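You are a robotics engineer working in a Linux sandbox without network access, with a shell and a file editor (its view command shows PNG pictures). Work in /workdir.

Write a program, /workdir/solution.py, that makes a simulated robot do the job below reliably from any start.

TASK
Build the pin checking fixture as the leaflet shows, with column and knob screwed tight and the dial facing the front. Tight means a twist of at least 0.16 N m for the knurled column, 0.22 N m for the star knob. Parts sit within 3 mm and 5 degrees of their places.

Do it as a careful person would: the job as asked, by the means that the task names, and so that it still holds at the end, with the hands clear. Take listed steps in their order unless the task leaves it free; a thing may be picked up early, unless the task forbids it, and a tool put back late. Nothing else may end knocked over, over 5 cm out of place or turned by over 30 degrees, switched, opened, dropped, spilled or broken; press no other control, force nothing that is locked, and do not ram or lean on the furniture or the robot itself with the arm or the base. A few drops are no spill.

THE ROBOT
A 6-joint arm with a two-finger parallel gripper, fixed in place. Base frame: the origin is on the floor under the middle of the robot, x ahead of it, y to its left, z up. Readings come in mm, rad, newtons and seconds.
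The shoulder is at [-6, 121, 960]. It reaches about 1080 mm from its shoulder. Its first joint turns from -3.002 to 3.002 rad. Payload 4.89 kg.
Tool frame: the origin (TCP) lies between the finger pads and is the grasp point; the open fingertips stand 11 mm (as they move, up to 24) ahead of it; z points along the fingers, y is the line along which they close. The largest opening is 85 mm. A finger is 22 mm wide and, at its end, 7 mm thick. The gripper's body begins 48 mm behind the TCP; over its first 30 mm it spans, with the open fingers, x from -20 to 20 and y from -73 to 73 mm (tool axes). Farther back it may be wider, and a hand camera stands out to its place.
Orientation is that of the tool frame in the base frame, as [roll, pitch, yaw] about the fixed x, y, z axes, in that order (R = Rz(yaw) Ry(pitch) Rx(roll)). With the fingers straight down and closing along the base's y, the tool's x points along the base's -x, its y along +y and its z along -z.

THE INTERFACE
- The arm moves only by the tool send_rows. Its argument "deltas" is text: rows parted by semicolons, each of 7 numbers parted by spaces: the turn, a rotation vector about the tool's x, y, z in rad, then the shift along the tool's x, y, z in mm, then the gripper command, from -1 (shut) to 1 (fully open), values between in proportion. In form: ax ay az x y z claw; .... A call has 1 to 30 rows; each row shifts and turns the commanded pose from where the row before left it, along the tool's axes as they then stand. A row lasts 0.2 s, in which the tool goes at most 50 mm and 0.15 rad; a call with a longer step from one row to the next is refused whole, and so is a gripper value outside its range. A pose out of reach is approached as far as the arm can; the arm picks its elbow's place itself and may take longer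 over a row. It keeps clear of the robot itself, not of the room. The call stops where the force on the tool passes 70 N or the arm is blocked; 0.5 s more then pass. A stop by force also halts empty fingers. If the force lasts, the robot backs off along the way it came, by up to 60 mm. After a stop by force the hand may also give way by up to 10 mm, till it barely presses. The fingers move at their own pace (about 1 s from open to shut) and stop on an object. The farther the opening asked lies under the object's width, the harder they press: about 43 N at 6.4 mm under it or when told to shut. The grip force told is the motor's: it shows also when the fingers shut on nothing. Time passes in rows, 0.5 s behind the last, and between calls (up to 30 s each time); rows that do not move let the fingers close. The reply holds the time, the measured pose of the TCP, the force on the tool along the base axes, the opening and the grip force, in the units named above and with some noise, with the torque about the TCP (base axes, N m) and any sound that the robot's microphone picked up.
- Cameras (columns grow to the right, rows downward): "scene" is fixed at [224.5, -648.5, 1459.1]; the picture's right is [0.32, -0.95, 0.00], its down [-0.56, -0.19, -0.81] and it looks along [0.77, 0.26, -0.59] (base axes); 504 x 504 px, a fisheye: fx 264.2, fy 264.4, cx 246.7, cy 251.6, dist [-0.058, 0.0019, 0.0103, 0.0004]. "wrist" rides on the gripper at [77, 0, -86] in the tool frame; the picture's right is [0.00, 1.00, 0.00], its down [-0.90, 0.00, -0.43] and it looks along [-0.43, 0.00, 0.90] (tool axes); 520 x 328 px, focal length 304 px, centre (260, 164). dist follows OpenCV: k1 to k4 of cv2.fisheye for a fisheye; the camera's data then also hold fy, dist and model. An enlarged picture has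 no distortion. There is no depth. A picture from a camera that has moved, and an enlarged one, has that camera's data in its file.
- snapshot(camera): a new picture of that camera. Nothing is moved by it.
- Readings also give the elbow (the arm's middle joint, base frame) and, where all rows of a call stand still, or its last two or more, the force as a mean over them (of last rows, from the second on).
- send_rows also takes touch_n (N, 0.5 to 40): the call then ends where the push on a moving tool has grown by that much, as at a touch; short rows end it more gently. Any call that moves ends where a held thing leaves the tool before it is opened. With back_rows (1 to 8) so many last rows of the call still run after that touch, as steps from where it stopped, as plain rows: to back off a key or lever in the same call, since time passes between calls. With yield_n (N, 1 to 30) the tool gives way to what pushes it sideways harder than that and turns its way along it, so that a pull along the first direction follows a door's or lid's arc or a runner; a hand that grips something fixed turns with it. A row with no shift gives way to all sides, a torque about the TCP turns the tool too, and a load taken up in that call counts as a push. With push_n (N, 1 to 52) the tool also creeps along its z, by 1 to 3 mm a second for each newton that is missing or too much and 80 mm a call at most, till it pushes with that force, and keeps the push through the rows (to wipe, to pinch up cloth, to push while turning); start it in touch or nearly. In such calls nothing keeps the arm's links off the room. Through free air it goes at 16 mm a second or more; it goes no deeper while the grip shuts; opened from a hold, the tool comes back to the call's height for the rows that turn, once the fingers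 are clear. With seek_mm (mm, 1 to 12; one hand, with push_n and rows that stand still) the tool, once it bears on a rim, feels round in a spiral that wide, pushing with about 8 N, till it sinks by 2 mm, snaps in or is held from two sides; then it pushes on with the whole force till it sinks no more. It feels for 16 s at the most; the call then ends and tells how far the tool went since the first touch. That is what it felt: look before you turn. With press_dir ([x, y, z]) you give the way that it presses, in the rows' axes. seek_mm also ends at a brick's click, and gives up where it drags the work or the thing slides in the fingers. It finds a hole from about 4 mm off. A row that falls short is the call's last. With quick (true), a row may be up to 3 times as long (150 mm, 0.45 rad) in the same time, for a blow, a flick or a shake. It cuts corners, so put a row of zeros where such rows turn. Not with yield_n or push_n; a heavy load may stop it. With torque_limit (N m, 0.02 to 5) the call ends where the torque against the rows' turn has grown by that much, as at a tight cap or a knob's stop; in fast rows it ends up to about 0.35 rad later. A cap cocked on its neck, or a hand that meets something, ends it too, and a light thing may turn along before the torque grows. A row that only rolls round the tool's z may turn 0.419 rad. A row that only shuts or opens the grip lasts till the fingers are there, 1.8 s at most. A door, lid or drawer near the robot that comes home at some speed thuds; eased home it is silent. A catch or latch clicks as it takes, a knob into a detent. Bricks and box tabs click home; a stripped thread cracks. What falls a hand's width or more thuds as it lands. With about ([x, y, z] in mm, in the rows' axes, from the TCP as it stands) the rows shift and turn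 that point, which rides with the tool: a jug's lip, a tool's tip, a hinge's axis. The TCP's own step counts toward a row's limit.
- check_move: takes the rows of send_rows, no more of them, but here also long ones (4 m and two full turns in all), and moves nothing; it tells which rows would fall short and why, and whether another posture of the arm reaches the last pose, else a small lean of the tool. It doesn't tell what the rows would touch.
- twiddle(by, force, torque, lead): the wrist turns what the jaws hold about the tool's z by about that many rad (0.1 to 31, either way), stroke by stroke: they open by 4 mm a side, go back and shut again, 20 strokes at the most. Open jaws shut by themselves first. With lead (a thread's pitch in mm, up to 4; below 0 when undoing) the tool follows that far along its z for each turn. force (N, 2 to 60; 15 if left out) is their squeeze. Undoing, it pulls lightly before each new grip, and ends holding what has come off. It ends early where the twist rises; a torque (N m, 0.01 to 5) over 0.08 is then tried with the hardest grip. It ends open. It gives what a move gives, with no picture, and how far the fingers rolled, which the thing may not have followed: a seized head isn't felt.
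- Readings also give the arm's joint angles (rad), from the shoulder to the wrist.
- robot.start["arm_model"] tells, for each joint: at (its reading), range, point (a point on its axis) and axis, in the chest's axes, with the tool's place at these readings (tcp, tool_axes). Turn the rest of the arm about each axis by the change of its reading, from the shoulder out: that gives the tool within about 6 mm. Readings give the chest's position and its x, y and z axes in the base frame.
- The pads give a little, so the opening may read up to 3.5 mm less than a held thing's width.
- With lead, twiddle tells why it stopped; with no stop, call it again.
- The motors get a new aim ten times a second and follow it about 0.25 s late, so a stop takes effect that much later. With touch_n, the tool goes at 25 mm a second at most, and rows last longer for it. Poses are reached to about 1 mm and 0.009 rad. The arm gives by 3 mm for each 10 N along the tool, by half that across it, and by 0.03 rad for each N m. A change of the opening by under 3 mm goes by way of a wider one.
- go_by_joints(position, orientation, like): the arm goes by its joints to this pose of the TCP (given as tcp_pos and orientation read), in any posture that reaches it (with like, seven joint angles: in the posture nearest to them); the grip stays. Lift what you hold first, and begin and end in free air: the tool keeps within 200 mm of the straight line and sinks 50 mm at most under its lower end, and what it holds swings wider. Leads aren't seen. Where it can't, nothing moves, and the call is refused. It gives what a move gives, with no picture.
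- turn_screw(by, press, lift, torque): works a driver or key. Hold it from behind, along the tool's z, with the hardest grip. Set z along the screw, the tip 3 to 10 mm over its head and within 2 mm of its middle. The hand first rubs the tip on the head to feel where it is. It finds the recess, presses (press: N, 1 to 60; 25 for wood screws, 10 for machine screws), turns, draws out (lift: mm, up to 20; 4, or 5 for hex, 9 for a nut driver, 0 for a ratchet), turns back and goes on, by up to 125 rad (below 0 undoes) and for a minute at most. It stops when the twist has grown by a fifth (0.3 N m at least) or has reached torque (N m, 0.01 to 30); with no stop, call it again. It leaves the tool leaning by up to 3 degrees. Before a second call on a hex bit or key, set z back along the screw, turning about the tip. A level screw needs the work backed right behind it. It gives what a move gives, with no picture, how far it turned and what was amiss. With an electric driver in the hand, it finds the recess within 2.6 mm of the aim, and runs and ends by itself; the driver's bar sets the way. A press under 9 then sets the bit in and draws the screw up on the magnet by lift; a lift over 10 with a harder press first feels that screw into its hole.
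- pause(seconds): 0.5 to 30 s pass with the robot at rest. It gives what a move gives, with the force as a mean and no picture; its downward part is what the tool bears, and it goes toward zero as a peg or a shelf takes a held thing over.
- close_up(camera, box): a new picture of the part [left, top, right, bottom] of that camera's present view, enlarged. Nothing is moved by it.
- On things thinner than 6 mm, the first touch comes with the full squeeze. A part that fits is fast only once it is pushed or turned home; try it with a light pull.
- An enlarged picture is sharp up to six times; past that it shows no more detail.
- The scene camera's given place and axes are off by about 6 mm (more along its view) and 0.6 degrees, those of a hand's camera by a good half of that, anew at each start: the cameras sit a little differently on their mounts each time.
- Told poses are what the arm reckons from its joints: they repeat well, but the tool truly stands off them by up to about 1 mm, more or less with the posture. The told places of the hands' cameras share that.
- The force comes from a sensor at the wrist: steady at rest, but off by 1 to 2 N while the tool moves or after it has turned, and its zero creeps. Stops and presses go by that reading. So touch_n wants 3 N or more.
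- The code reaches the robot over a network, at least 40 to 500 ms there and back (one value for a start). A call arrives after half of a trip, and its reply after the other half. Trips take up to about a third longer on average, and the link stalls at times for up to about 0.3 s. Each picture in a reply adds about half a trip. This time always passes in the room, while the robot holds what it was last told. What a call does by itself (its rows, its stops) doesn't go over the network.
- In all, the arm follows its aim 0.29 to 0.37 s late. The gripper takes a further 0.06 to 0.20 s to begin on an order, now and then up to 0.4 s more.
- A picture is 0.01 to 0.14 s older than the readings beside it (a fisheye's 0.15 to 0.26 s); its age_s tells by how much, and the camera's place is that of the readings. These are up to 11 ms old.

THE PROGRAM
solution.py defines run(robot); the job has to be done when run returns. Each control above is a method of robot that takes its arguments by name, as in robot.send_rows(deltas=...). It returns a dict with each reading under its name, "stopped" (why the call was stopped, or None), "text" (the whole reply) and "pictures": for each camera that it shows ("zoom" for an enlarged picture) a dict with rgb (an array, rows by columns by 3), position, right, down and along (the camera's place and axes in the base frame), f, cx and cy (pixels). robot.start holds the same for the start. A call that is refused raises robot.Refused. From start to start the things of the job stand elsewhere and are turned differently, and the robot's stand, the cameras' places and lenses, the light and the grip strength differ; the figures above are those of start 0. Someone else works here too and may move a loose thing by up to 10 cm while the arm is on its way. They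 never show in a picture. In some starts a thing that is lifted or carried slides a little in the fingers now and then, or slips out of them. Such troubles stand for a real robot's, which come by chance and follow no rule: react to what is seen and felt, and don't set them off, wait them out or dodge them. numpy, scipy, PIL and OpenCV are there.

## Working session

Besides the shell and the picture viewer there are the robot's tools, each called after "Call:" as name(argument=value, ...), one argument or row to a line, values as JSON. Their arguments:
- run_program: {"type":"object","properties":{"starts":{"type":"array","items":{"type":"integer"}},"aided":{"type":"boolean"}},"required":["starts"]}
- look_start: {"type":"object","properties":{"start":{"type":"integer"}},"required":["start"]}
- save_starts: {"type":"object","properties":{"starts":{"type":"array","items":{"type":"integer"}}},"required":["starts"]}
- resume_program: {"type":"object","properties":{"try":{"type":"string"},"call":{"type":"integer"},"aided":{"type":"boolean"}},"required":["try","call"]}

Start 0 reads:
time: 0.0
tcp_pos: [331.9, 299.0, 1035.9]
orientation: [3.141, 0.0, -3.141]
wrist_force: [0.0, 0.0, 0.0]
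wrist_torque: [0.0, 0.0, 0.0]
width: 85.0
finger_force: 0.0
joint angles: [0.496, -0.236, 0.0, 2.053, 1.817, 1.571, 0.494]
elbow: [-29.9, -40.9, 1372.8]
chest position: [-0.0, -0.0, 960.0]
chest axes: [[1.0, 0.0, 0.0], [0.0, 1.0, 0.0], [0.0, 0.0, 1.0]]
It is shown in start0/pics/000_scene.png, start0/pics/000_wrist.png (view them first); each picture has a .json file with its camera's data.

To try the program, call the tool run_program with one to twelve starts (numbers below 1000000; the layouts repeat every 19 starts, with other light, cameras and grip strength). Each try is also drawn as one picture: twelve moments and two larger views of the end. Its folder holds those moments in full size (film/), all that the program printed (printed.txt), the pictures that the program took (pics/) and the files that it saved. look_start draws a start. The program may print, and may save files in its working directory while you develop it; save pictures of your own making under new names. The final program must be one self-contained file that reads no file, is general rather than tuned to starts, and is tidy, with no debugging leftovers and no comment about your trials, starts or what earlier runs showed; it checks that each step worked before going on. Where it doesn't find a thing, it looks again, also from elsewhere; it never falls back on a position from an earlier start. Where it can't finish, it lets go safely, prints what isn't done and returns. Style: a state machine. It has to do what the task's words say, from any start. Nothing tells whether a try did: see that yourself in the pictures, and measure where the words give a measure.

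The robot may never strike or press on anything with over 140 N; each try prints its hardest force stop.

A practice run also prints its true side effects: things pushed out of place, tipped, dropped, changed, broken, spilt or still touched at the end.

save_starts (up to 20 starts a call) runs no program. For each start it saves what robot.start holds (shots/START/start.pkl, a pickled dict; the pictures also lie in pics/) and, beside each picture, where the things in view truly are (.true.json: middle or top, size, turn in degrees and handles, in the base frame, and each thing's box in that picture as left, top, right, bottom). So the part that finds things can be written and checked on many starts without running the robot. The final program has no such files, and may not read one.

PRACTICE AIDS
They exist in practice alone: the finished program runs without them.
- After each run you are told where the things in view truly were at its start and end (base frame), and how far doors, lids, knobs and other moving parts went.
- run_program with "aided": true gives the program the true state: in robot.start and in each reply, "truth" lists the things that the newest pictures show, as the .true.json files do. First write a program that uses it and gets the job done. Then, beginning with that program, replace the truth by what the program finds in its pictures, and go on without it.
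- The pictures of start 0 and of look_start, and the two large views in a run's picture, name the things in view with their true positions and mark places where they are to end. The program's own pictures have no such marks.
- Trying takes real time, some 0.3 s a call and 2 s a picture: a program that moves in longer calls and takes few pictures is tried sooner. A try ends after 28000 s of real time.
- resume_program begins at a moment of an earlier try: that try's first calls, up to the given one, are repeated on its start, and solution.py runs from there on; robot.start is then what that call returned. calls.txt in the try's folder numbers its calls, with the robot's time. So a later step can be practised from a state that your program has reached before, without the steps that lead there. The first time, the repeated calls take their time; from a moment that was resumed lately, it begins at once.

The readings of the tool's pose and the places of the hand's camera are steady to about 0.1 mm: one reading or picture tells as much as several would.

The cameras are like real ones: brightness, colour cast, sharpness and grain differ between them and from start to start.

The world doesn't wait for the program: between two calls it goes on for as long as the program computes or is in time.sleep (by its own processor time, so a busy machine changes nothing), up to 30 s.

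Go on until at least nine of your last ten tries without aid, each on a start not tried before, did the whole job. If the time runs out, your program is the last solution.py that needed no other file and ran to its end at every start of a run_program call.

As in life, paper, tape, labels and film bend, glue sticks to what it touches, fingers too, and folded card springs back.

```bash
cd /workdir; ls -laR . | head -50; cat start0/pics/*.json; nproc; python3 -V; python3 -c "import cv2, scipy, numpy; print(cv2.__version__, scipy.__version__, numpy.__version__)"
```

```text
.:
total 16
drwxr-xr-x  4 agent agent 4096 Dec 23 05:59 .
drwxr-xr-x 22 root  root  4096 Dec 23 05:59 ..
drwxr-xr-x  2 agent agent 4096 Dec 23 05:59 pics
drwxr-xr-x  3 agent agent 4096 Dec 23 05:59 start0

./pics:
total 8
drwxr-xr-x 2 agent agent 4096 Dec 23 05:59 .
drwxr-xr-x 4 agent agent 4096 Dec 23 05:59 ..

./start0:
total 12
drwxr-xr-x 3 agent agent 4096 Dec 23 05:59 .
drwxr-xr-x 4 agent agent 4096 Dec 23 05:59 ..
drwxr-xr-x 2 agent agent 4096 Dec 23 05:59 pics

./start0/pics:
total 604
drwxr-xr-x 2 agent agent   4096 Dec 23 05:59 .
drwxr-xr-x 3 agent agent   4096 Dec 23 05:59 ..
-rw-r--r-- 1 agent agent    270 Jan  1  1970 000_scene.json
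-rw-r--r-- 1 agent agent 379116 Jan  1  1970 000_scene.png
-rw-r--r-- 1 agent agent    190 Jan  1  1970 000_wrist.json
-rw-r--r-- 1 agent agent 220139 Jan  1  1970 000_wrist.png
{"position": [224.5, -648.5, 1459.1], "right": [0.324, -0.9461, 0.0], "down": [-0.5564, -0.1905, -0.8088], "along": [0.7652, 0.2621, -0.5881], "f": 264.2, "cx": 246.7, "cy": 251.6, "fy": 264.4, "dist": [-0.058, 0.0019, 0.0103, 0.0004], "model": "fisheye", "age_s": 0.22}{"position": [255.4, 298.1, 1121.5], "right": [0.0, 1.0, 0.0018], "down": [0.9029, -0.0008, 0.4298], "along": [0.4298, 0.0015, -0.9029], "f": 303.9, "cx": 260.0, "cy": 164.0, "age_s": 0.023}2
Python 3.13.15
4.12.0 1.16.1 2.3.5
```

View /workdir/start0/pics/000_scene.png

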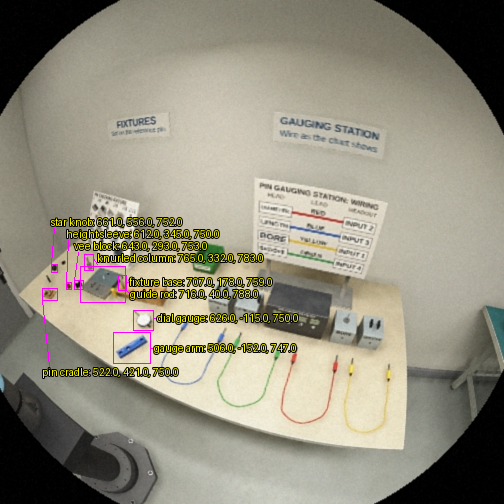

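View /workdir/start0/pics/000_wrist.png

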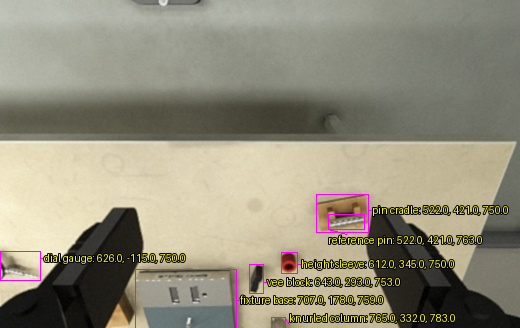

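Call:
save_starts(
  starts=[0,1,2,3,4,5,6,7,8,9,10,11,12,13,14,15,16,17,18],
)

```text
shots/0: start.pkl, pics/000_scene.true.json, pics/000_wrist.true.json
shots/1: start.pkl, pics/000_scene.true.json, pics/000_wrist.true.json
shots/2: start.pkl, pics/000_scene.true.json, pics/000_wrist.true.json
shots/3: start.pkl, pics/000_scene.true.json, pics/000_wrist.true.json
shots/4: start.pkl, pics/000_scene.true.json, pics/000_wrist.true.json
shots/5: start.pkl, pics/000_scene.true.json, pics/000_wrist.true.json
shots/6: start.pkl, pics/000_scene.true.json, pics/000_wrist.true.json
shots/7: start.pkl, pics/000_scene.true.json, pics/000_wrist.true.json
shots/8: start.pkl, pics/000_scene.true.json, pics/000_wrist.true.json
shots/9: start.pkl, pics/000_scene.true.json, pics/000_wrist.true.json
shots/10: start.pkl, pics/000_scene.true.json, pics/000_wrist.true.json
shots/11: start.pkl, pics/000_scene.true.json, pics/000_wrist.true.json
shots/12: start.pkl, pics/000_scene.true.json, pics/000_wrist.true.json
shots/13: start.pkl, pics/000_scene.true.json, pics/000_wrist.true.json
shots/14: start.pkl, pics/000_scene.true.json, pics/000_wrist.true.json
shots/15: start.pkl, pics/000_scene.true.json, pics/000_wrist.true.json
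shots/16: start.pkl, pics/000_scene.true.json, pics/000_wrist.true.json
shots/17: start.pkl, pics/000_scene.true.json, pics/000_wrist.true.json
shots/18: start.pkl, pics/000_scene.true.json, pics/000_wrist.true.json
```

```bash
cd /workdir; ls -R shots | head -30; cat shots/0/pics/*.true.json; python3 -c "
import pickle
d=pickle.load(open('shots/0/start.pkl','rb'))
for k,v in d.items():
    if k!='pictures': print(k, v)
"
```

```text
shots:
0
1
10
11
12
13
14
15
16
17
18
2
3
4
5
6
7
8
9

shots/0:
pics
start.pkl

shots/0/pics:
000_scene.json
000_scene.png
000_scene.true.json
000_wrist.json
{"time_s": 0.0, "things": [{"name": "fixture base", "centre": [707.0, 178.0, 759.0], "size": [150.0, 144.0, 38.0], "yaw": -88.0, "tilt": 0, "foot_top_z": [740.0, 778.0], "box": [80, 266, 125, 302]}, {"name": "vee block", "centre": [643.0, 293.0, 753.0], "size": [12.0, 36.0, 26.0], "yaw": -108.0, "tilt": 0, "foot_top_z": [740.0, 766.0], "box": [74, 280, 83, 289]}, {"name": "reference pin", "centre": [522.0, 421.0, 763.0], "size": [12.0, 12.0, 48.0], "yaw": 13.0, "tilt": 90, "foot_top_z": [757.0, 770.0]}, {"name": "guide rod", "centre": [716.0, 40.0, 788.0], "size": [12.0, 12.0, 85.0], "yaw": -81.0, "tilt": 0, "foot_top_z": [746.0, 831.0], "box": [118, 275, 126, 290]}, {"name": "height sleeve", "centre": [612.0, 345.0, 750.0], "size": [24.0, 24.0, 20.0], "yaw": -26.0, "tilt": 0, "foot_top_z": [740.0, 760.0], "box": [66, 282, 71, 289]}, {"name": "gauge arm", "centre": [506.0, -152.0, 747.0], "size": [28.0, 117.0, 14.0], "yaw": 65.0, "tilt": 0, "foot_top_z": [740.0, 754.0], "box": [113, 332, 150, 363]}, {"name": "dial gauge", "centre": [626.0, -115.0, 750.0], "size": [56.0, 20.0, 114.0], "yaw": 160.0, "tilt": 90, "foot_top_z": [740.0, 760.0], "box": [133, 310, 153, 330]}, {"name": "knurled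 column", "centre": [765.0, 332.0, 783.0], "size": [26.0, 26.0, 86.0], "yaw": 46.0, "tilt": 0, "foot_top_z": [740.0, 826.0], "box": [84, 254, 93, 270]}, {"name": "star knob", "centre": [661.0, 556.0, 752.0], "size": [39.0, 34.0, 25.0], "yaw": 60.0, "tilt": 0, "foot_top_z": [740.0, 765.0], "box": [51, 264, 57, 272]}, {"name": "pin cradle", "centre": [522.0, 421.0, 750.0], "size": [70.0, 50.0, 20.0], "yaw": -77.0, "tilt": 0, "foot_top_z": [740.0, 760.0], "box": [42, 288, 57, 300]}]}{"time_s": 0.0, "things": [{"name": "fixture base", "centre": [707.0, 178.0, 759.0], "size": [150.0, 144.0, 38.0], "yaw": -88.0, "tilt": 0, "foot_top_z": [740.0, 778.0], "box": [135, 269, 236, 328]}, {"name": "vee block", "centre": [643.0, 293.0, 753.0], "size": [12.0, 36.0, 26.0], "yaw": -108.0, "tilt": 0, "foot_top_z": [740.0, 766.0], "box": [249, 264, 263, 293]}, {"name": "reference pin", "centre": [522.0, 421.0, 763.0], "size": [12.0, 12.0, 48.0], "yaw": 13.0, "tilt": 90, "foot_top_z": [757.0, 770.0], "box": [328, 214, 364, 229]}, {"name": "guide rod", "centre": [716.0, 40.0, 788.0], "size": [12.0, 12.0, 85.0], "yaw": -81.0, "tilt": 0, "foot_top_z": [746.0, 831.0]}, {"name": "height sleeve", "centre": [612.0, 345.0, 750.0], "size": [24.0, 24.0, 20.0], "yaw": -26.0, "tilt": 0, "foot_top_z": [740.0, 760.0], "box": [281, 252, 297, 273]}, {"name": "gauge arm", "centre": [506.0, -152.0, 747.0], "size": [28.0, 117.0, 14.0], "yaw": 65.0, "tilt": 0, "foot_top_z": [740.0, 754.0]}, {"name": "dial gauge", "centre": [626.0, -115.0, 750.0], "size": [56.0, 20.0, 114.0], "yaw": 160.0, "tilt": 90, "foot_top_z": [740.0, 760.0], "box": [0, 251, 40, 280]}, {"name": "knurled column", "centre": [765.0, 332.0, 783.0], "size": [26.0, 26.0, 86.0], "yaw": 46.0, "tilt": 0, "foot_top_z": [740.0, 826.0], "box": [271, 317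, 285, 328]}, {"name": "star knob", "centre": [661.0, 556.0, 752.0], "size": [39.0, 34.0, 25.0], "yaw": 60.0, "tilt": 0, "foot_top_z": [740.0, 765.0]}, {"name": "pin cradle", "centre": [522.0, 421.0, 750.0], "size": [70.0, 50.0, 20.0], "yaw": -77.0, "tilt": 0, "foot_top_z": [740.0, 760.0], "box": [316, 194, 368, 232]}]}stopped None
text time: 0.0
tcp_pos: [331.9, 299.0, 1035.9]
orientation: [3.141, 0.0, -3.141]
wrist_force: [0.0, 0.0, 0.0]
wrist_torque: [0.0, 0.0, 0.0]
width: 85.0
finger_force: 0.0
joint angles: [0.496, -0.236, 0.0, 2.053, 1.817, 1.571, 0.494]
elbow: [-29.9, -40.9, 1372.8]
chest position: [-0.0, -0.0, 960.0]
chest axes: [[1.0, 0.0, 0.0], [0.0, 1.0, 0.0], [0.0, 0.0, 1.0]]
time 0.0
tcp_pos [331.9, 299.0, 1035.9]
orientation [3.141, 0.0, -3.141]
wrist_force [0.0, 0.0, 0.0]
wrist_torque [0.0, 0.0, 0.0]
width 85.0
finger_force 0.0
joint angles [0.496, -0.236, 0.0, 2.053, 1.817, 1.571, 0.494]
elbow [-29.9, -40.9, 1372.8]
chest position [-0.0, -0.0, 960.0]
chest axes [[1.0, 0.0, 0.0], [0.0, 1.0, 0.0], [0.0, 0.0, 1.0]]
arm_model {'at': [0.49515, -0.2351, 0.0, 2.05163, 1.81724, 1.5708, 0.49463], 'range': [[-2.96706, 2.96706], [-1.65806, 1.95477], [0.0, 0.0], [0.03491, 2.86234], [-1.15192, 4.76475], [-2.96706, 2.96706], [-3.05433, 3.05433]], 'point': [[60.0, 0.0, 0.0], [-5.6, 121.4, 0.0], [-5.6, 121.4, 0.0], [-30.4, -40.9, 413.3], [304.1, 139.8, 317.9], [243.8, 251.5, 317.9], [331.9, 299.1, 218.0]], 'axis': [[0.0, 0.0, 1.0], [-0.4751, 0.8799, 0.0], [0.0, 0.0, 0.0], [-0.4751, 0.8799, 0.0], [0.4751, -0.8799, 0.0], [-0.8799, -0.4751, -0.0007], [0.0006, 0.0004, -1.0]], 'slides': [False, False, False, False, False, False, False], 'tcp': [331.9, 299.1, 75.9], 'tool_axes': [[-1.0, -0.0005, -0.0006], [-0.0005, 1.0, 0.0004], [0.0006, 0.0004, -1.0]]}
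```

```bash
cd /workdir; cat > show_truth.py <<'E'
import json,pickle,sys
for s in range(19):
    d=pickle.load(open(f'shots/{s}/start.pkl','rb'))
    t=json.load(open(f'shots/{s}/pics/000_scene.true.json'))['things']
    w=json.load(open(f'shots/{s}/pics/000_wrist.true.json'))['things']
    names={x['name']:x for x in w}; names.update({x['name']:x for x in t})
    print('==',s,d['tcp_pos'],d['orientation'],d['chest position'],d['arm_model']['point'][1],d['pictures']['scene']['position'], d['joint angles'])
    for n,x in sorted(names.items()): print('   ',n.ljust(16),x['centre'],x['size'],x['yaw'],x['tilt'],x['foot_top_z'], {k:v for k,v in x.items() if k not in('name','centre','size','yaw','tilt','foot_top_z','box')})
E
python3 show_truth.py
python3 -c "
import pickle,numpy as np,cv2
ims=[];ws=[]
for s in range(19):
    d=pickle.load(open(f'shots/{s}/start.pkl','rb'))
    ims.append(d['pictures']['scene']['rgb']); ws.append(d['pictures']['wrist']['rgb'])
print([i.shape for i in ims],[i.shape for i in ws])
ims.append(ims[0]*0); ws.append(ws[0]*0)
cv2.imwrite('pics/scenes_a.png',np.vstack([np.hstack(ims[i*4:i*4+4]) for i in range(3)])[:,:,::-1])
cv2.imwrite('pics/scenes_b.png',np.vstack([np.hstack(ims[i*4:i*4+4]) for i in range(3,5)])[:,:,::-1])
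cv2.imwrite('pics/wrists.png',np.vstack([np.hstack(ws[i*4:i*4+4]) for i in range(5)])[:,:,::-1])
"
```

```text
== 0 [331.9, 299.0, 1035.9] [3.141, 0.0, -3.141] [-0.0, -0.0, 960.0] [-5.6, 121.4, 0.0] [ 224.5 -648.5 1459.1] [0.496, -0.236, 0.0, 2.053, 1.817, 1.571, 0.494]
    dial gauge       [626.0, -115.0, 750.0] [56.0, 20.0, 114.0] 160.0 90 [740.0, 760.0] {}
    fixture base     [707.0, 178.0, 759.0] [150.0, 144.0, 38.0] -88.0 0 [740.0, 778.0] {}
    gauge arm        [506.0, -152.0, 747.0] [28.0, 117.0, 14.0] 65.0 0 [740.0, 754.0] {}
    guide rod        [716.0, 40.0, 788.0] [12.0, 12.0, 85.0] -81.0 0 [746.0, 831.0] {}
    height sleeve    [612.0, 345.0, 750.0] [24.0, 24.0, 20.0] -26.0 0 [740.0, 760.0] {}
    knurled column   [765.0, 332.0, 783.0] [26.0, 26.0, 86.0] 46.0 0 [740.0, 826.0] {}
    pin cradle       [522.0, 421.0, 750.0] [70.0, 50.0, 20.0] -77.0 0 [740.0, 760.0] {}
    reference pin    [522.0, 421.0, 763.0] [12.0, 12.0, 48.0] 13.0 90 [757.0, 770.0] {}
    star knob        [661.0, 556.0, 752.0] [39.0, 34.0, 25.0] 60.0 0 [740.0, 765.0] {}
    vee block        [643.0, 293.0, 753.0] [12.0, 36.0, 26.0] -108.0 0 [740.0, 766.0] {}
== 1 [268.9, 529.2, 1017.3] [-3.141, 0.0, 3.142] [0.1, -0.2, 960.0] [-52.8, 79.5, 0.0] [ 402.9 -647.7 1297.9] [0.956, 0.187, 0.0, 1.689, 1.876, 1.571, 0.956]
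    brass bush       [518.0, 34.0, 751.0] [20.0, 20.0, 22.0] -5.0 0 [740.0, 762.0] {}
    dial gauge       [581.0, 7.0, 750.0] [56.0, 20.0, 114.0] -8.0 90 [740.0, 760.0] {}
    end stop         [530.0, 215.0, 764.0] [15.0, 15.0, 49.0] -62.0 0 [740.0, 789.0] {}
    fixture base     [725.0, 133.0, 759.0] [150.0, 144.0, 38.0] -164.0 0 [740.0, 778.0] {}
    gauge arm        [589.0, -165.0, 747.0] [28.0, 117.0, 14.0] -115.0 0 [740.0, 754.0] {}
    guide rod        [722.0, -21.0, 788.0] [12.0, 12.0, 85.0] -67.0 0 [746.0, 831.0] {}
    height sleeve    [637.0, 253.0, 750.0] [24.0, 24.0, 20.0] -170.0 0 [740.0, 760.0] {}
    knurled column   [688.0, 300.0, 783.0] [26.0, 26.0, 86.0] 56.0 0 [740.0, 826.0] {}
    pin cradle       [563.0, 421.0, 750.0] [70.0, 50.0, 20.0] -83.0 0 [740.0, 760.0] {}
    reference pin    [563.0, 421.0, 763.0] [12.0, 12.0, 48.0] 7.0 90 [757.0, 770.0] {}
    star knob        [773.0, 394.0, 752.0] [39.0, 34.0, 25.0] 69.0 0 [740.0, 765.0] {}
    thick washer     [673.0, 353.0, 744.0] [26.0, 26.0, 9.0] 152.0 0 [740.0, 749.0] {}
    vee block        [632.0, 531.0, 753.0] [12.0, 36.0, 26.0] 95.0 0 [740.0, 766.0] {}
== 2 [454.3, 300.9, 1008.7] [-3.138, -0.002, -3.138] [0.0, -0.1, 960.0] [9.0, 128.2, 0.0] [ 219.3 -494.2 1303.4] [0.379, 0.024, 0.0, 1.895, 1.916, 1.573, 0.377]
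    brass bush       [690.0, 28.0, 751.0] [20.0, 20.0, 22.0] 62.0 0 [740.0, 762.0] {}
    dial gauge       [587.0, -22.0, 750.0] [56.0, 20.0, 114.0] -13.0 90 [740.0, 760.0] {}
    end stop         [609.0, 235.0, 764.0] [15.0, 15.0, 49.0] -89.0 0 [740.0, 789.0] {}
    fixture base     [831.0, 247.0, 759.0] [150.0, 144.0, 38.0] -5.0 0 [740.0, 778.0] {}
    gauge arm        [712.0, 181.0, 747.0] [28.0, 117.0, 14.0] 9.0 0 [740.0, 754.0] {}
    guide rod        [815.0, 93.0, 788.0] [12.0, 12.0, 85.0] -67.0 0 [746.0, 831.0] {}
    height sleeve    [752.0, 415.0, 750.0] [24.0, 24.0, 20.0] 24.0 0 [740.0, 760.0] {}
    knurled column   [698.0, 461.0, 783.0] [26.0, 26.0, 86.0] -49.0 0 [740.0, 826.0] {}
    pin cradle       [569.0, 625.0, 750.0] [70.0, 50.0, 20.0] -98.0 0 [740.0, 760.0] {}
    reference pin    [569.0, 625.0, 763.0] [12.0, 12.0, 48.0] -8.0 90 [757.0, 770.0] {}
    star knob        [739.0, 556.0, 752.0] [39.0, 34.0, 25.0] -82.0 0 [740.0, 765.0] {}
    thick washer     [899.0, 530.0, 744.0] [26.0, 26.0, 9.0] -124.0 0 [740.0, 749.0] {}
    vee block        [832.0, 422.0, 753.0] [12.0, 36.0, 26.0] 158.0 0 [740.0, 766.0] {}
== 3 [166.8, 423.4, 1049.4] [-3.14, 0.0, -3.141] [0.1, 0.2, 960.0] [-57.0, 73.1, 0.0] [  53.9 -499.7 1458.1] [1.012, -0.155, 0.0, 1.953, 1.798, 1.571, 1.012]
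    dial gauge       [629.0, 280.0, 750.0] [56.0, 20.0, 114.0] 33.0 90 [740.0, 760.0] {}
    fixture base     [566.0, 21.0, 759.0] [150.0, 144.0, 38.0] 30.0 0 [740.0, 778.0] {}
    gauge arm        [884.0, -51.0, 747.0] [28.0, 117.0, 14.0] -171.0 0 [740.0, 754.0] {}
    guide rod        [723.0, 88.0, 788.0] [12.0, 12.0, 85.0] -92.0 0 [746.0, 831.0] {}
    height sleeve    [652.0, 388.0, 750.0] [24.0, 24.0, 20.0] -34.0 0 [740.0, 760.0] {}
    knurled column   [663.0, 494.0, 783.0] [26.0, 26.0, 86.0] 32.0 0 [740.0, 826.0] {}
    reference pin    [517.0, 554.0, 763.0] [12.0, 12.0, 48.0] -27.0 90 [757.0, 770.0] {}
    star knob        [660.0, 576.0, 752.0] [39.0, 34.0, 25.0] -54.0 0 [740.0, 765.0] {}
    vee block        [531.0, 463.0, 753.0] [12.0, 36.0, 26.0] 93.0 0 [740.0, 766.0] {}
== 4 [269.5, 429.7, 1091.3] [-3.142, 0.0, -3.142] [0.1, -0.1, 960.0] [-42.1, 92.8, 0.0] [ 403.3  647.5 1298.3] [0.833, -0.07, 0.0, 1.77, 1.7, 1.571, 0.833]
    brass bush       [748.0, 164.0, 751.0] [20.0, 20.0, 22.0] -105.0 0 [740.0, 762.0] {}
    dial gauge       [713.0, -11.0, 750.0] [56.0, 20.0, 114.0] 1.0 90 [740.0, 760.0] {}
    end stop         [493.0, -94.0, 764.0] [15.0, 15.0, 49.0] -127.0 0 [740.0, 789.0] {}
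    fixture base     [481.0, 290.0, 759.0] [150.0, 144.0, 38.0] 56.0 0 [740.0, 778.0] {}
    gauge arm        [647.0, 149.0, 747.0] [28.0, 117.0, 14.0] 146.0 0 [740.0, 754.0] {}
    guide rod        [550.0, 28.0, 788.0] [12.0, 12.0, 85.0] -87.0 0 [746.0, 831.0] {}
    height sleeve    [663.0, 240.0, 750.0] [24.0, 24.0, 20.0] -117.0 0 [740.0, 760.0] {}
    knurled column   [553.0, 474.0, 783.0] [26.0, 26.0, 86.0] 99.0 0 [740.0, 826.0] {}
    reference pin    [502.0, 603.0, 763.0] [12.0, 12.0, 48.0] -19.0 90 [757.0, 770.0] {}
    star knob        [726.0, 440.0, 752.0] [39.0, 34.0, 25.0] 52.0 0 [740.0, 765.0] {}
    thick washer     [700.0, 520.0, 744.0] [26.0, 26.0, 9.0] -125.0 0 [740.0, 749.0] {}
    vee block        [480.0, 468.0, 753.0] [12.0, 36.0, 26.0] -71.0 0 [740.0, 766.0] {}
== 5 [528.3, 188.6, 1025.6] [-3.142, 0.002, 3.141] [0.0, -0.2, 960.2] [44.3, 137.1, 0.0] [ 403.3  648.4 1297.9] [0.113, 0.028, 0.0, 1.847, 1.876, 1.571, 0.113]
    dial gauge       [528.0, -37.0, 750.0] [56.0, 20.0, 114.0] -136.0 90 [740.0, 760.0] {}
    fixture base     [751.0, 122.0, 759.0] [150.0, 144.0, 38.0] -105.0 0 [740.0, 778.0] {}
    gauge arm        [573.0, -180.0, 747.0] [28.0, 117.0, 14.0] 157.0 0 [740.0, 754.0] {}
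    guide rod        [777.0, -94.0, 788.0] [12.0, 12.0, 85.0] -88.0 0 [746.0, 831.0] {}
    height sleeve    [600.0, 239.0, 750.0] [24.0, 24.0, 20.0] -168.0 0 [740.0, 760.0] {}
    knurled column   [679.0, 356.0, 783.0] [26.0, 26.0, 86.0] 111.0 0 [740.0, 826.0] {}
    pin cradle       [596.0, 453.0, 750.0] [70.0, 50.0, 20.0] -89.0 0 [740.0, 760.0] {}
    reference pin    [596.0, 453.0, 763.0] [12.0, 12.0, 48.0] 1.0 90 [757.0, 770.0] {}
    star knob        [715.0, 424.0, 752.0] [39.0, 34.0, 25.0] -165.0 0 [740.0, 765.0] {}
    thick washer     [624.0, 22.0, 744.0] [26.0, 26.0, 9.0] 139.0 0 [740.0, 749.0] {}
    vee block        [577.0, 343.0, 753.0] [12.0, 36.0, 26.0] -173.0 0 [740.0, 766.0] {}
== 6 [601.2, 176.9, 1034.5] [3.142, 0.0, 3.141] [0.2, -0.0, 959.8] [49.2, 137.6, 0.0] [ 399.6 -494.2 1301.7] [0.079, 0.178, 0.0, 1.656, 1.833, 1.571, 0.079]
    brass bush       [633.0, -292.0, 751.0] [20.0, 20.0, 22.0] 110.0 0 [740.0, 762.0] {}
    dial gauge       [723.0, -85.0, 750.0] [56.0, 20.0, 114.0] 1.0 90 [740.0, 760.0] {}
    end stop         [561.0, 209.0, 764.0] [15.0, 15.0, 49.0] -26.0 0 [740.0, 789.0] {}
    fixture base     [594.0, 110.0, 759.0] [150.0, 144.0, 38.0] -90.0 0 [740.0, 778.0] {}
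    gauge arm        [434.0, -77.0, 747.0] [28.0, 117.0, 14.0] -157.0 0 [740.0, 754.0] {}
    guide rod        [641.0, -59.0, 788.0] [12.0, 12.0, 85.0] -93.0 0 [746.0, 831.0] {}
    height sleeve    [755.0, 117.0, 750.0] [24.0, 24.0, 20.0] -156.0 0 [740.0, 760.0] {}
    knurled column   [739.0, 190.0, 783.0] [26.0, 26.0, 86.0] 142.0 0 [740.0, 826.0] {}
    leaflet          [892.0, 15.0, 873.0] [420.0, 193.0, 265.0] -91.0 0 [740.0, 1005.0] {}
    parts block      [636.0, -138.0, 767.0] [220.0, 60.0, 54.0] -93.0 0 [740.0, 794.0] {}
    pin cradle       [524.0, 377.0, 750.0] [70.0, 50.0, 20.0] -108.0 0 [740.0, 760.0] {}
    reference pin    [524.0, 377.0, 763.0] [12.0, 12.0, 48.0] -18.0 90 [757.0, 770.0] {}
    star knob        [724.0, 279.0, 752.0] [39.0, 34.0, 25.0] 87.0 0 [740.0, 765.0] {}
    thick washer     [721.0, 39.0, 744.0] [26.0, 26.0, 9.0] -54.0 0 [740.0, 749.0] {}
    vee block        [468.0, 77.0, 753.0] [12.0, 36.0, 26.0] 19.0 0 [740.0, 766.0] {}
== 7 [308.9, 514.2, 1064.4] [3.142, 0.0, -3.14] [-0.1, 0.1, 960.0] [-46.6, 87.6, 0.0] [ 401.4 -494.4 1303.5] [0.883, 0.166, 0.0, 1.592, 1.758, 1.571, 0.881]
    brass bush       [597.0, 41.0, 751.0] [20.0, 20.0, 22.0] 165.0 0 [740.0, 762.0] {}
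    dial gauge       [832.0, -97.0, 750.0] [56.0, 20.0, 114.0] 165.0 90 [740.0, 760.0] {}
    end stop         [556.0, 54.0, 764.0] [15.0, 15.0, 49.0] -179.0 0 [740.0, 789.0] {}
    fixture base     [765.0, 202.0, 759.0] [150.0, 144.0, 38.0] 110.0 0 [740.0, 778.0] {}
    gauge arm        [632.0, -82.0, 747.0] [28.0, 117.0, 14.0] -81.0 0 [740.0, 754.0] {}
    guide rod        [791.0, 7.0, 788.0] [12.0, 12.0, 85.0] -102.0 0 [746.0, 831.0] {}
    height sleeve    [684.0, 518.0, 750.0] [24.0, 24.0, 20.0] 75.0 0 [740.0, 760.0] {}
    knurled column   [624.0, 275.0, 783.0] [26.0, 26.0, 86.0] 72.0 0 [740.0, 826.0] {}
    pin cradle       [572.0, 449.0, 750.0] [70.0, 50.0, 20.0] -62.0 0 [740.0, 760.0] {}
    reference pin    [572.0, 449.0, 763.0] [12.0, 12.0, 48.0] 28.0 90 [757.0, 770.0] {}
    star knob        [689.0, 340.0, 752.0] [39.0, 34.0, 25.0] 102.0 0 [740.0, 765.0] {}
    thick washer     [509.0, 550.0, 744.0] [26.0, 26.0, 9.0] 180.0 0 [740.0, 749.0] {}
    vee block        [852.0, 482.0, 753.0] [12.0, 36.0, 26.0] 96.0 0 [740.0, 766.0] {}
== 8 [526.5, 79.3, 1078.4] [3.141, 0.0, -3.14] [0.1, -0.0, 959.9] [76.4, 137.0, 0.0] [  53.4 -648.1 1458.1] [-0.119, -0.079, 0.0, 1.812, 1.733, 1.571, -0.12]
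    blue plug        [575.0, -177.0, 747.0] [14.0, 14.0, 70.0] -90.0 90 [740.0, 754.0] {}
    brass bush       [701.0, 207.0, 751.0] [20.0, 20.0, 22.0] 163.0 0 [740.0, 762.0] {}
    dial gauge       [523.0, 252.0, 750.0] [56.0, 20.0, 114.0] 134.0 90 [740.0, 760.0] {}
    end stop         [338.0, 124.0, 764.0] [15.0, 15.0, 49.0] 119.0 0 [740.0, 789.0] {}
    fixture base     [454.0, 459.0, 759.0] [150.0, 144.0, 38.0] 24.0 0 [740.0, 778.0] {}
    gauge arm        [638.0, 112.0, 747.0] [28.0, 117.0, 14.0] 7.0 0 [740.0, 754.0] {}
    guide rod        [464.0, 75.0, 788.0] [12.0, 12.0, 85.0] -72.0 0 [746.0, 831.0] {}
    knurled column   [587.0, 397.0, 783.0] [26.0, 26.0, 86.0] 115.0 0 [740.0, 826.0] {}
    parts block      [489.0, -1.0, 767.0] [220.0, 60.0, 54.0] -72.0 0 [740.0, 794.0] {}
    star knob        [692.0, 588.0, 752.0] [39.0, 34.0, 25.0] 144.0 0 [740.0, 765.0] {}
    vee block        [423.0, 281.0, 753.0] [12.0, 36.0, 26.0] -111.0 0 [740.0, 766.0] {}
== 9 [267.7, 379.2, 1051.7] [3.14, 0.0, 3.14] [0.0, -0.1, 960.1] [-34.5, 100.6, 0.0] [ 403.2  496.  1459.6] [0.754, -0.169, 0.0, 1.958, 1.791, 1.569, 0.756]
    dial gauge       [477.0, 19.0, 750.0] [56.0, 20.0, 114.0] -156.0 90 [740.0, 760.0] {}
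    end stop         [323.0, 72.0, 764.0] [15.0, 15.0, 49.0] 158.0 0 [740.0, 789.0] {}
    fixture base     [544.0, 210.0, 759.0] [150.0, 144.0, 38.0] -90.0 0 [740.0, 778.0] {}
    gauge arm        [375.0, 150.0, 747.0] [28.0, 117.0, 14.0] 111.0 0 [740.0, 754.0] {}
    guide rod        [625.0, 12.0, 788.0] [12.0, 12.0, 85.0] -92.0 0 [746.0, 831.0] {}
    height sleeve    [665.0, 321.0, 750.0] [24.0, 24.0, 20.0] 24.0 0 [740.0, 760.0] {}
    knurled column   [701.0, 373.0, 783.0] [26.0, 26.0, 86.0] 116.0 0 [740.0, 826.0] {}
    pin cradle       [426.0, 495.0, 750.0] [70.0, 50.0, 20.0] -111.0 0 [740.0, 760.0] {}
    reference pin    [426.0, 495.0, 763.0] [12.0, 12.0, 48.0] -21.0 90 [757.0, 770.0] {}
    star knob        [682.0, 506.0, 752.0] [39.0, 34.0, 25.0] -46.0 0 [740.0, 765.0] {}
    thick washer     [631.0, 90.0, 744.0] [26.0, 26.0, 9.0] -61.0 0 [740.0, 749.0] {}
    vee block        [586.0, 368.0, 753.0] [12.0, 36.0, 26.0] -143.0 0 [740.0, 766.0] {}
== 10 [567.2, -68.3, 999.4] [-3.141, 0.0, 3.14] [0.1, 0.0, 960.0] [113.5, 127.2, 0.0] [  51.3  495.2 1459.4] [-0.398, 0.068, 0.0, 1.876, 1.944, 1.571, -0.396]
[(504, 504, 3), (504, 504, 3), (504, 504, 3), (504, 504, 3), (504, 504, 3), (504, 504, 3), (504, 504, 3), (504, 504, 3), (504, 504, 3), (504, 504, 3), (504, 504, 3), (504, 504, 3), (504, 504, 3), (504, 504, 3), (504, 504, 3), (504, 504, 3), (504, 504, 3), (504, 504, 3), (504, 504, 3)] [(328, 520, 3), (328, 520, 3), (328, 520, 3), (328, 520, 3), (328, 520, 3), (328, 520, 3), (328, 520, 3), (328, 520, 3), (328, 520, 3), (328, 520, 3), (328, 520, 3), (328, 520, 3), (328, 520, 3), (328, 520, 3), (328, 520, 3), (328, 520, 3), (328, 520, 3), (328, 520, 3), (328, 520, 3)]Traceback (most recent call last):
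  File "/workdir/show_truth.py", line 8, in <module>
    for n,x in sorted(names.items()): print('   ',n.ljust(16),x['centre'],x['size'],x['yaw'],x['tilt'],x['foot_top_z'], {k:v for k,v in x.items() if k not in('name','centre','size','yaw','tilt','foot_top_z','box')})
                                                                          ~^^^^^^^^
KeyError: 'size'
```

```bash
cd /workdir; sed -i "s/x\['centre'\],x\['size'\],x\['yaw'\],x\['tilt'\],x\['foot_top_z'\]/x.get('centre'),x.get('size'),x.get('yaw'),x.get('tilt'),x.get('foot_top_z')/; s/range(19)/range(10,19)/" show_truth.py; python3 show_truth.py
```

```text
== 10 [567.2, -68.3, 999.4] [-3.141, 0.0, 3.14] [0.1, 0.0, 960.0] [113.5, 127.2, 0.0] [  51.3  495.2 1459.4] [-0.398, 0.068, 0.0, 1.876, 1.944, 1.571, -0.396]
    blue lead        [636.0, -395.0, 743.0] None None None None {'corners': [[577.0, -344.0, 742.0], [581.0, -449.0, 742.0], [742.0, -463.0, 747.0], [742.0, -327.0, 747.0]], 'top_z': 747.0}
    blue plug        [775.0, -327.0, 747.0] [14.0, 14.0, 70.0] -90.0 90 [740.0, 754.0] {}
    brass bush       [825.0, 44.0, 751.0] [20.0, 20.0, 22.0] 7.0 0 [740.0, 762.0] {}
    dial gauge       [706.0, 80.0, 750.0] [56.0, 20.0, 114.0] -91.0 90 [740.0, 760.0] {}
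    end stop         [765.0, -80.0, 764.0] [15.0, 15.0, 49.0] 25.0 0 [740.0, 789.0] {}
    fixture base     [674.0, 278.0, 759.0] [150.0, 144.0, 38.0] 160.0 0 [740.0, 778.0] {}
    gauge arm        [626.0, -34.0, 747.0] [28.0, 117.0, 14.0] -125.0 0 [740.0, 754.0] {}
    guide rod        [834.0, -29.0, 788.0] [12.0, 12.0, 85.0] -81.0 0 [746.0, 831.0] {}
    height sleeve    [643.0, 155.0, 750.0] [24.0, 24.0, 20.0] 9.0 0 [740.0, 760.0] {}
    knurled column   [883.0, 337.0, 783.0] [26.0, 26.0, 86.0] 123.0 0 [740.0, 826.0] {}
    parts block      [847.0, -108.0, 767.0] [220.0, 60.0, 54.0] -81.0 0 [740.0, 794.0] {}
    reference pin    [627.0, 518.0, 763.0] [12.0, 12.0, 48.0] -3.0 90 [757.0, 770.0] {}
    star knob        [846.0, 431.0, 752.0] [39.0, 34.0, 25.0] 51.0 0 [740.0, 765.0] {}
    thick washer     [757.0, 478.0, 744.0] [26.0, 26.0, 9.0] -26.0 0 [740.0, 749.0] {}
    vee block        [914.0, 541.0, 753.0] [12.0, 36.0, 26.0] 66.0 0 [740.0, 766.0] {}
== 11 [378.3, 207.8, 1034.9] [-3.14, 0.0, -3.141] [-0.0, -0.1, 960.0] [29.9, 134.7, 0.0] [ 397.4 -646.9 1458.3] [0.22, -0.302, 0.0, 2.101, 1.799, 1.573, 0.22]
    brass bush       [626.0, -96.0, 751.0] [20.0, 20.0, 22.0] 66.0 0 [740.0, 762.0] {}
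    dial gauge       [836.0, -221.0, 750.0] [56.0, 20.0, 114.0] -137.0 90 [740.0, 760.0] {}
    end stop         [839.0, 158.0, 764.0] [15.0, 15.0, 49.0] 93.0 0 [740.0, 789.0] {}
    fixture base     [641.0, 129.0, 759.0] [150.0, 144.0, 38.0] -87.0 0 [740.0, 778.0] {}
    gauge arm        [736.0, -130.0, 747.0] [28.0, 117.0, 14.0] -168.0 0 [740.0, 754.0] {}
    guide rod        [874.0, 50.0, 788.0] [12.0, 12.0, 85.0] -95.0 0 [746.0, 831.0] {}
    height sleeve    [739.0, 444.0, 750.0] [24.0, 24.0, 20.0] 71.0 0 [740.0, 760.0] {}
    knurled column   [808.0, 324.0, 783.0] [26.0, 26.0, 86.0] -134.0 0 [740.0, 826.0] {}
    reference pin    [576.0, 503.0, 763.0] [12.0, 12.0, 48.0] -7.0 90 [757.0, 770.0] {}
    star knob        [678.0, 409.0, 752.0] [39.0, 34.0, 25.0] -93.0 0 [740.0, 765.0] {}
    thick washer     [576.0, 241.0, 744.0] [26.0, 26.0, 9.0] 79.0 0 [740.0, 749.0] {}
    vee block        [772.0, 513.0, 753.0] [12.0, 36.0, 26.0] -30.0 0 [740.0, 766.0] {}
== 12 [500.7, 246.0, 1019.9] [3.141, 0.002, -3.141] [-0.1, -0.0, 960.0] [27.1, 134.0, 0.0] [  50.9  497.4 1297.3] [0.241, 0.033, 0.0, 1.857, 1.89, 1.571, 0.241]
    brass bush       [711.0, 95.0, 751.0] [20.0, 20.0, 22.0] 162.0 0 [740.0, 762.0] {}
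    dial gauge       [477.0, -170.0, 750.0] [56.0, 20.0, 114.0] -93.0 90 [740.0, 760.0] {}
    end stop         [669.0, 41.0, 764.0] [15.0, 15.0, 49.0] 158.0 0 [740.0, 789.0] {}
    fixture base     [539.0, 235.0, 759.0] [150.0, 144.0, 38.0] -17.0 0 [740.0, 778.0] {}
    gauge arm        [523.0, -18.0, 747.0] [28.0, 117.0, 14.0] -180.0 0 [740.0, 754.0] {}
    guide rod        [622.0, -34.0, 788.0] [12.0, 12.0, 85.0] -66.0 0 [746.0, 831.0] {}
    height sleeve    [419.0, 321.0, 750.0] [24.0, 24.0, 20.0] -179.0 0 [740.0, 760.0] {}
    knurled column   [612.0, 389.0, 783.0] [26.0, 26.0, 86.0] 104.0 0 [740.0, 826.0] {}
    pin cradle       [534.0, 500.0, 750.0] [70.0, 50.0, 20.0] -118.0 0 [740.0, 760.0] {}
    reference pin    [534.0, 500.0, 763.0] [12.0, 12.0, 48.0] -28.0 90 [757.0, 770.0] {}
    star knob        [795.0, 378.0, 752.0] [39.0, 34.0, 25.0] 170.0 0 [740.0, 765.0] {}
    thick washer     [557.0, 107.0, 744.0] [26.0, 26.0, 9.0] 10.0 0 [740.0, 749.0] {}
    vee block        [607.0, 490.0, 753.0] [12.0, 36.0, 26.0] -161.0 0 [740.0, 766.0] {}
== 13 [560.7, 0.5, 1085.0] [-3.141, 0.0, 3.141] [0.0, -0.1, 960.1] [96.8, 133.0, 0.0] [  55.   496.9 1302.4] [-0.271, -0.012, 0.0, 1.731, 1.719, 1.571, -0.269]
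    blue plug        [625.0, -277.0, 747.0] [14.0, 14.0, 70.0] -90.0 90 [740.0, 754.0] {}
    brass bush       [752.0, -85.0, 751.0] [20.0, 20.0, 22.0] 7.0 0 [740.0, 762.0] {}
    dial gauge       [645.0, 224.0, 750.0] [56.0, 20.0, 114.0] -155.0 90 [740.0, 760.0] {}
    end stop         [618.0, -202.0, 764.0] [15.0, 15.0, 49.0] -102.0 0 [740.0, 789.0] {}
    fixture base     [484.0, 356.0, 759.0] [150.0, 144.0, 38.0] 88.0 0 [740.0, 778.0] {}
    gauge arm        [513.0, 9.0, 747.0] [28.0, 117.0, 14.0] 30.0 0 [740.0, 754.0] {}
    guide rod        [679.0, 52.0, 788.0] [12.0, 12.0, 85.0] -86.0 0 [746.0, 831.0] {}
    height sleeve    [680.0, 490.0, 750.0] [24.0, 24.0, 20.0] -34.0 0 [740.0, 760.0] {}
    knurled column   [765.0, 305.0, 783.0] [26.0, 26.0, 86.0] -96.0 0 [740.0, 826.0] {}
    parts block      [685.0, -28.0, 767.0] [220.0, 60.0, 54.0] -86.0 0 [740.0, 794.0] {}
    reference pin    [458.0, 540.0, 763.0] [12.0, 12.0, 48.0] 21.0 90 [757.0, 770.0] {}
    star knob        [608.0, 509.0, 752.0] [39.0, 34.0, 25.0] 96.0 0 [740.0, 765.0] {}
    thick washer     [666.0, 325.0, 744.0] [26.0, 26.0, 9.0] -56.0 0 [740.0, 749.0] {}
    vee block        [560.0, 169.0, 753.0] [12.0, 36.0, 26.0] -22.0 0 [740.0, 766.0] {}
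== 14 [246.0, 408.5, 1007.7] [-3.142, 0.0, -3.14] [-0.1, -0.0, 960.0] [-42.7, 92.1, 0.0] [ 403.3  645.7 1300.2] [0.84, -0.094, 0.0, 2.012, 1.918, 1.571, 0.838]
    dial gauge       [817.0, -210.0, 750.0] [56.0, 20.0, 114.0] 117.0 90 [740.0, 760.0] {}
    end stop         [543.0, -23.0, 764.0] [15.0, 15.0, 49.0] -98.0 0 [740.0, 789.0] {}
    fixture base     [597.0, 211.0, 759.0] [150.0, 144.0, 38.0] 112.0 0 [740.0, 778.0] {}
    gauge arm        [698.0, 16.0, 747.0] [28.0, 117.0, 14.0] -21.0 0 [740.0, 754.0] {}
    guide rod        [810.0, 58.0, 788.0] [12.0, 12.0, 85.0] -82.0 0 [746.0, 831.0] {}
    height sleeve    [881.0, 240.0, 750.0] [24.0, 24.0, 20.0] -87.0 0 [740.0, 760.0] {}
    knurled column   [661.0, 341.0, 783.0] [26.0, 26.0, 86.0] -72.0 0 [740.0, 826.0] {}
    reference pin    [655.0, 502.0, 763.0] [12.0, 12.0, 48.0] -36.0 90 [757.0, 770.0] {}
    star knob        [728.0, 390.0, 752.0] [39.0, 34.0, 25.0] 67.0 0 [740.0, 765.0] {}
    thick washer     [860.0, 372.0, 744.0] [26.0, 26.0, 9.0] -124.0 0 [740.0, 749.0] {}
    vee block        [780.0, 277.0, 753.0] [12.0, 36.0, 26.0] 36.0 0 [740.0, 766.0] {}
== 15 [603.6, 11.1, 1043.1] [3.141, 0.0, -3.142] [-0.1, -0.1, 959.8] [91.3, 134.4, 0.0] [ 224.7 -648.5 1299.4] [-0.229, 0.112, 0.0, 1.709, 1.82, 1.571, -0.229]
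    blue lead        [486.0, -245.0, 743.0] None None None None {'corners': [[427.0, -194.0, 742.0], [431.0, -299.0, 742.0], [592.0, -313.0, 747.0], [592.0, -177.0, 747.0]], 'top_z': 747.0}
    blue plug        [625.0, -177.0, 747.0] [14.0, 14.0, 70.0] -90.0 90 [740.0, 754.0] {}
    brass bush       [615.0, 32.0, 751.0] [20.0, 20.0, 22.0] -15.0 0 [740.0, 762.0] {}
    dial gauge       [781.0, -72.0, 750.0] [56.0, 20.0, 114.0] -84.0 90 [740.0, 760.0] {}
    diameter gauge head [755.0, -265.0, 788.0] [76.0, 90.0, 96.0] -90.0 0 [740.0, 836.0] {}
    end stop         [554.0, 46.0, 764.0] [15.0, 15.0, 49.0] 174.0 0 [740.0, 789.0] {}
    fixture base     [612.0, 266.0, 759.0] [150.0, 144.0, 38.0] 82.0 0 [740.0, 778.0] {}
    gauge arm        [463.0, 59.0, 747.0] [28.0, 117.0, 14.0] -66.0 0 [740.0, 754.0] {}
    guide rod        [660.0, 130.0, 788.0] [12.0, 12.0, 85.0] -90.0 0 [746.0, 831.0] {}
    height sleeve    [478.0, 414.0, 750.0] [24.0, 24.0, 20.0] -120.0 0 [740.0, 760.0] {}
    knurled column   [543.0, 511.0, 783.0] [26.0, 26.0, 86.0] 96.0 0 [740.0, 826.0] {}
    parts block      [660.0, 50.0, 767.0] [220.0, 60.0, 54.0] -90.0 0 [740.0, 794.0] {}
    star knob        [613.0, 638.0, 752.0] [39.0, 34.0, 25.0] 99.0 0 [740.0, 765.0] {}
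    thick washer     [449.0, 496.0, 744.0] [26.0, 26.0, 9.0] -180.0 0 [740.0, 749.0] {}
    vee block        [643.0, 399.0, 753.0] [12.0, 36.0, 26.0] -28.0 0 [740.0, 766.0] {}
== 16 [612.8, 13.0, 1013.1] [-3.138, -0.002, -3.137] [0.0, 0.1, 959.9] [90.1, 134.7, 0.0] [ 400.5 -494.2 1303.6] [-0.22, 0.154, 0.0, 1.74, 1.894, 1.576, -0.225]
    blue lead        [636.0, -295.0, 743.0] None None None None {'corners': [[577.0, -244.0, 742.0], [581.0, -349.0, 742.0], [742.0, -363.0, 747.0], [742.0, -227.0, 747.0]], 'top_z': 747.0}
    blue plug        [775.0, -227.0, 747.0] [14.0, 14.0, 70.0] -90.0 90 [740.0, 754.0] {}
    brass bush       [857.0, 105.0, 751.0] [20.0, 20.0, 22.0] 98.0 0 [740.0, 762.0] {}
    dial gauge       [775.0, 214.0, 750.0] [56.0, 20.0, 114.0] 123.0 90 [740.0, 760.0] {}
    end stop         [794.0, 302.0, 764.0] [15.0, 15.0, 49.0] -75.0 0 [740.0, 789.0] {}
    fixture base     [638.0, 240.0, 759.0] [150.0, 144.0, 38.0] -1.0 0 [740.0, 778.0] {}
    gauge arm        [668.0, -105.0, 747.0] [28.0, 117.0, 14.0] 108.0 0 [740.0, 754.0] {}
    guide rod        [792.0, 76.0, 788.0] [12.0, 12.0, 85.0] -95.0 0 [746.0, 831.0] {}
    height sleeve    [605.0, 441.0, 750.0] [24.0, 24.0, 20.0] -12.0 0 [740.0, 760.0] {}
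    parts block      [785.0, -4.0, 767.0] [220.0, 60.0, 54.0] -95.0 0 [740.0, 794.0] {}
    reference pin    [710.0, 495.0, 763.0] [12.0, 12.0, 48.0] 25.0 90 [757.0, 770.0] {}
    vee block        [625.0, 548.0, 753.0] [12.0, 36.0, 26.0] -93.0 0 [740.0, 766.0] {}
== 17 [551.6, 98.0, 1025.8] [-3.141, 0.002, -3.14] [0.2, 0.0, 960.1] [70.2, 137.6, 0.0] [  49.6  647.5 1297.2] [-0.073, 0.021, 0.0, 1.854, 1.876, 1.571, -0.075]
    blue plug        [575.0, -177.0, 747.0] [14.0, 14.0, 70.0] -90.0 90 [740.0, 754.0] {}
    brass bush       [351.0, 210.0, 751.0] [20.0, 20.0, 22.0] -74.0 0 [740.0, 762.0] {}
    dial gauge       [467.0, 102.0, 750.0] [56.0, 20.0, 114.0] 46.0 90 [740.0, 760.0] {}
    end stop         [683.0, 405.0, 764.0] [15.0, 15.0, 49.0] 0.0 0 [740.0, 789.0] {}
    fixture base     [570.0, 344.0, 759.0] [150.0, 144.0, 38.0] -100.0 0 [740.0, 778.0] {}
    gauge arm        [412.0, -27.0, 747.0] [28.0, 117.0, 14.0] 38.0 0 [740.0, 754.0] {}
    guide rod        [619.0, 156.0, 788.0] [12.0, 12.0, 85.0] -78.0 0 [746.0, 831.0] {}
    height sleeve    [346.0, 473.0, 750.0] [24.0, 24.0, 20.0] -139.0 0 [740.0, 760.0] {}
    knurled column   [544.0, 487.0, 783.0] [26.0, 26.0, 86.0] 59.0 0 [740.0, 826.0] {}
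    leaflet          [862.0, 268.0, 873.0] [420.0, 193.0, 265.0] -103.0 0 [740.0, 1005.0] {}
    parts block      [636.0, 77.0, 767.0] [220.0, 60.0, 54.0] -78.0 0 [740.0, 794.0] {}
    reference pin    [452.0, 580.0, 763.0] [12.0, 12.0, 48.0] -15.0 90 [757.0, 770.0] {}
    star knob        [550.0, 554.0, 752.0] [39.0, 34.0, 25.0] -51.0 0 [740.0, 765.0] {}
    thick washer     [353.0, 628.0, 744.0] [26.0, 26.0, 9.0] -107.0 0 [740.0, 749.0] {}
    vee block        [406.0, 492.0, 753.0] [12.0, 36.0, 26.0] 97.0 0 [740.0, 766.0] {}
== 18 [416.6, 250.4, 995.5] [3.141, 0.0, 3.142] [0.1, -0.1, 960.2] [19.3, 131.9, 0.0] [ 224.9 -498.5 1459.5] [0.298, -0.119, 0.0, 2.066, 1.95, 1.571, 0.3]
    brass bush       [453.0, 72.0, 751.0] [20.0, 20.0, 22.0] -70.0 0 [740.0, 762.0] {}
    dial gauge       [647.0, 158.0, 750.0] [56.0, 20.0, 114.0] 75.0 90 [740.0, 760.0] {}
    end stop         [677.0, 304.0, 764.0] [15.0, 15.0, 49.0] -50.0 0 [740.0, 789.0] {}
    fixture base     [464.0, 191.0, 759.0] [150.0, 144.0, 38.0] -106.0 0 [740.0, 778.0] {}
    gauge arm        [467.0, 2.0, 747.0] [28.0, 117.0, 14.0] 69.0 0 [740.0, 754.0] {}
    guide rod        [642.0, 78.0, 788.0] [12.0, 12.0, 85.0] -91.0 0 [746.0, 831.0] {}
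    height sleeve    [435.0, 655.0, 750.0] [24.0, 24.0, 20.0] -58.0 0 [740.0, 760.0] {}
    knurled column   [601.0, 420.0, 783.0] [26.0, 26.0, 86.0] -21.0 0 [740.0, 826.0] {}
    parts block      [640.0, -2.0, 767.0] [220.0, 60.0, 54.0] -91.0 0 [740.0, 794.0] {}
    pin cradle       [372.0, 575.0, 750.0] [70.0, 50.0, 20.0] -103.0 0 [740.0, 760.0] {}
    reference pin    [372.0, 575.0, 763.0] [12.0, 12.0, 48.0] -13.0 90 [757.0, 770.0] {}
    star knob        [479.0, 440.0, 752.0] [39.0, 34.0, 25.0] -87.0 0 [740.0, 765.0] {}
    thick washer     [686.0, 419.0, 744.0] [26.0, 26.0, 9.0] 48.0 0 [740.0, 749.0] {}
    vee block        [641.0, 550.0, 753.0] [12.0, 36.0, 26.0] 16.0 0 [740.0, 766.0] {}
```

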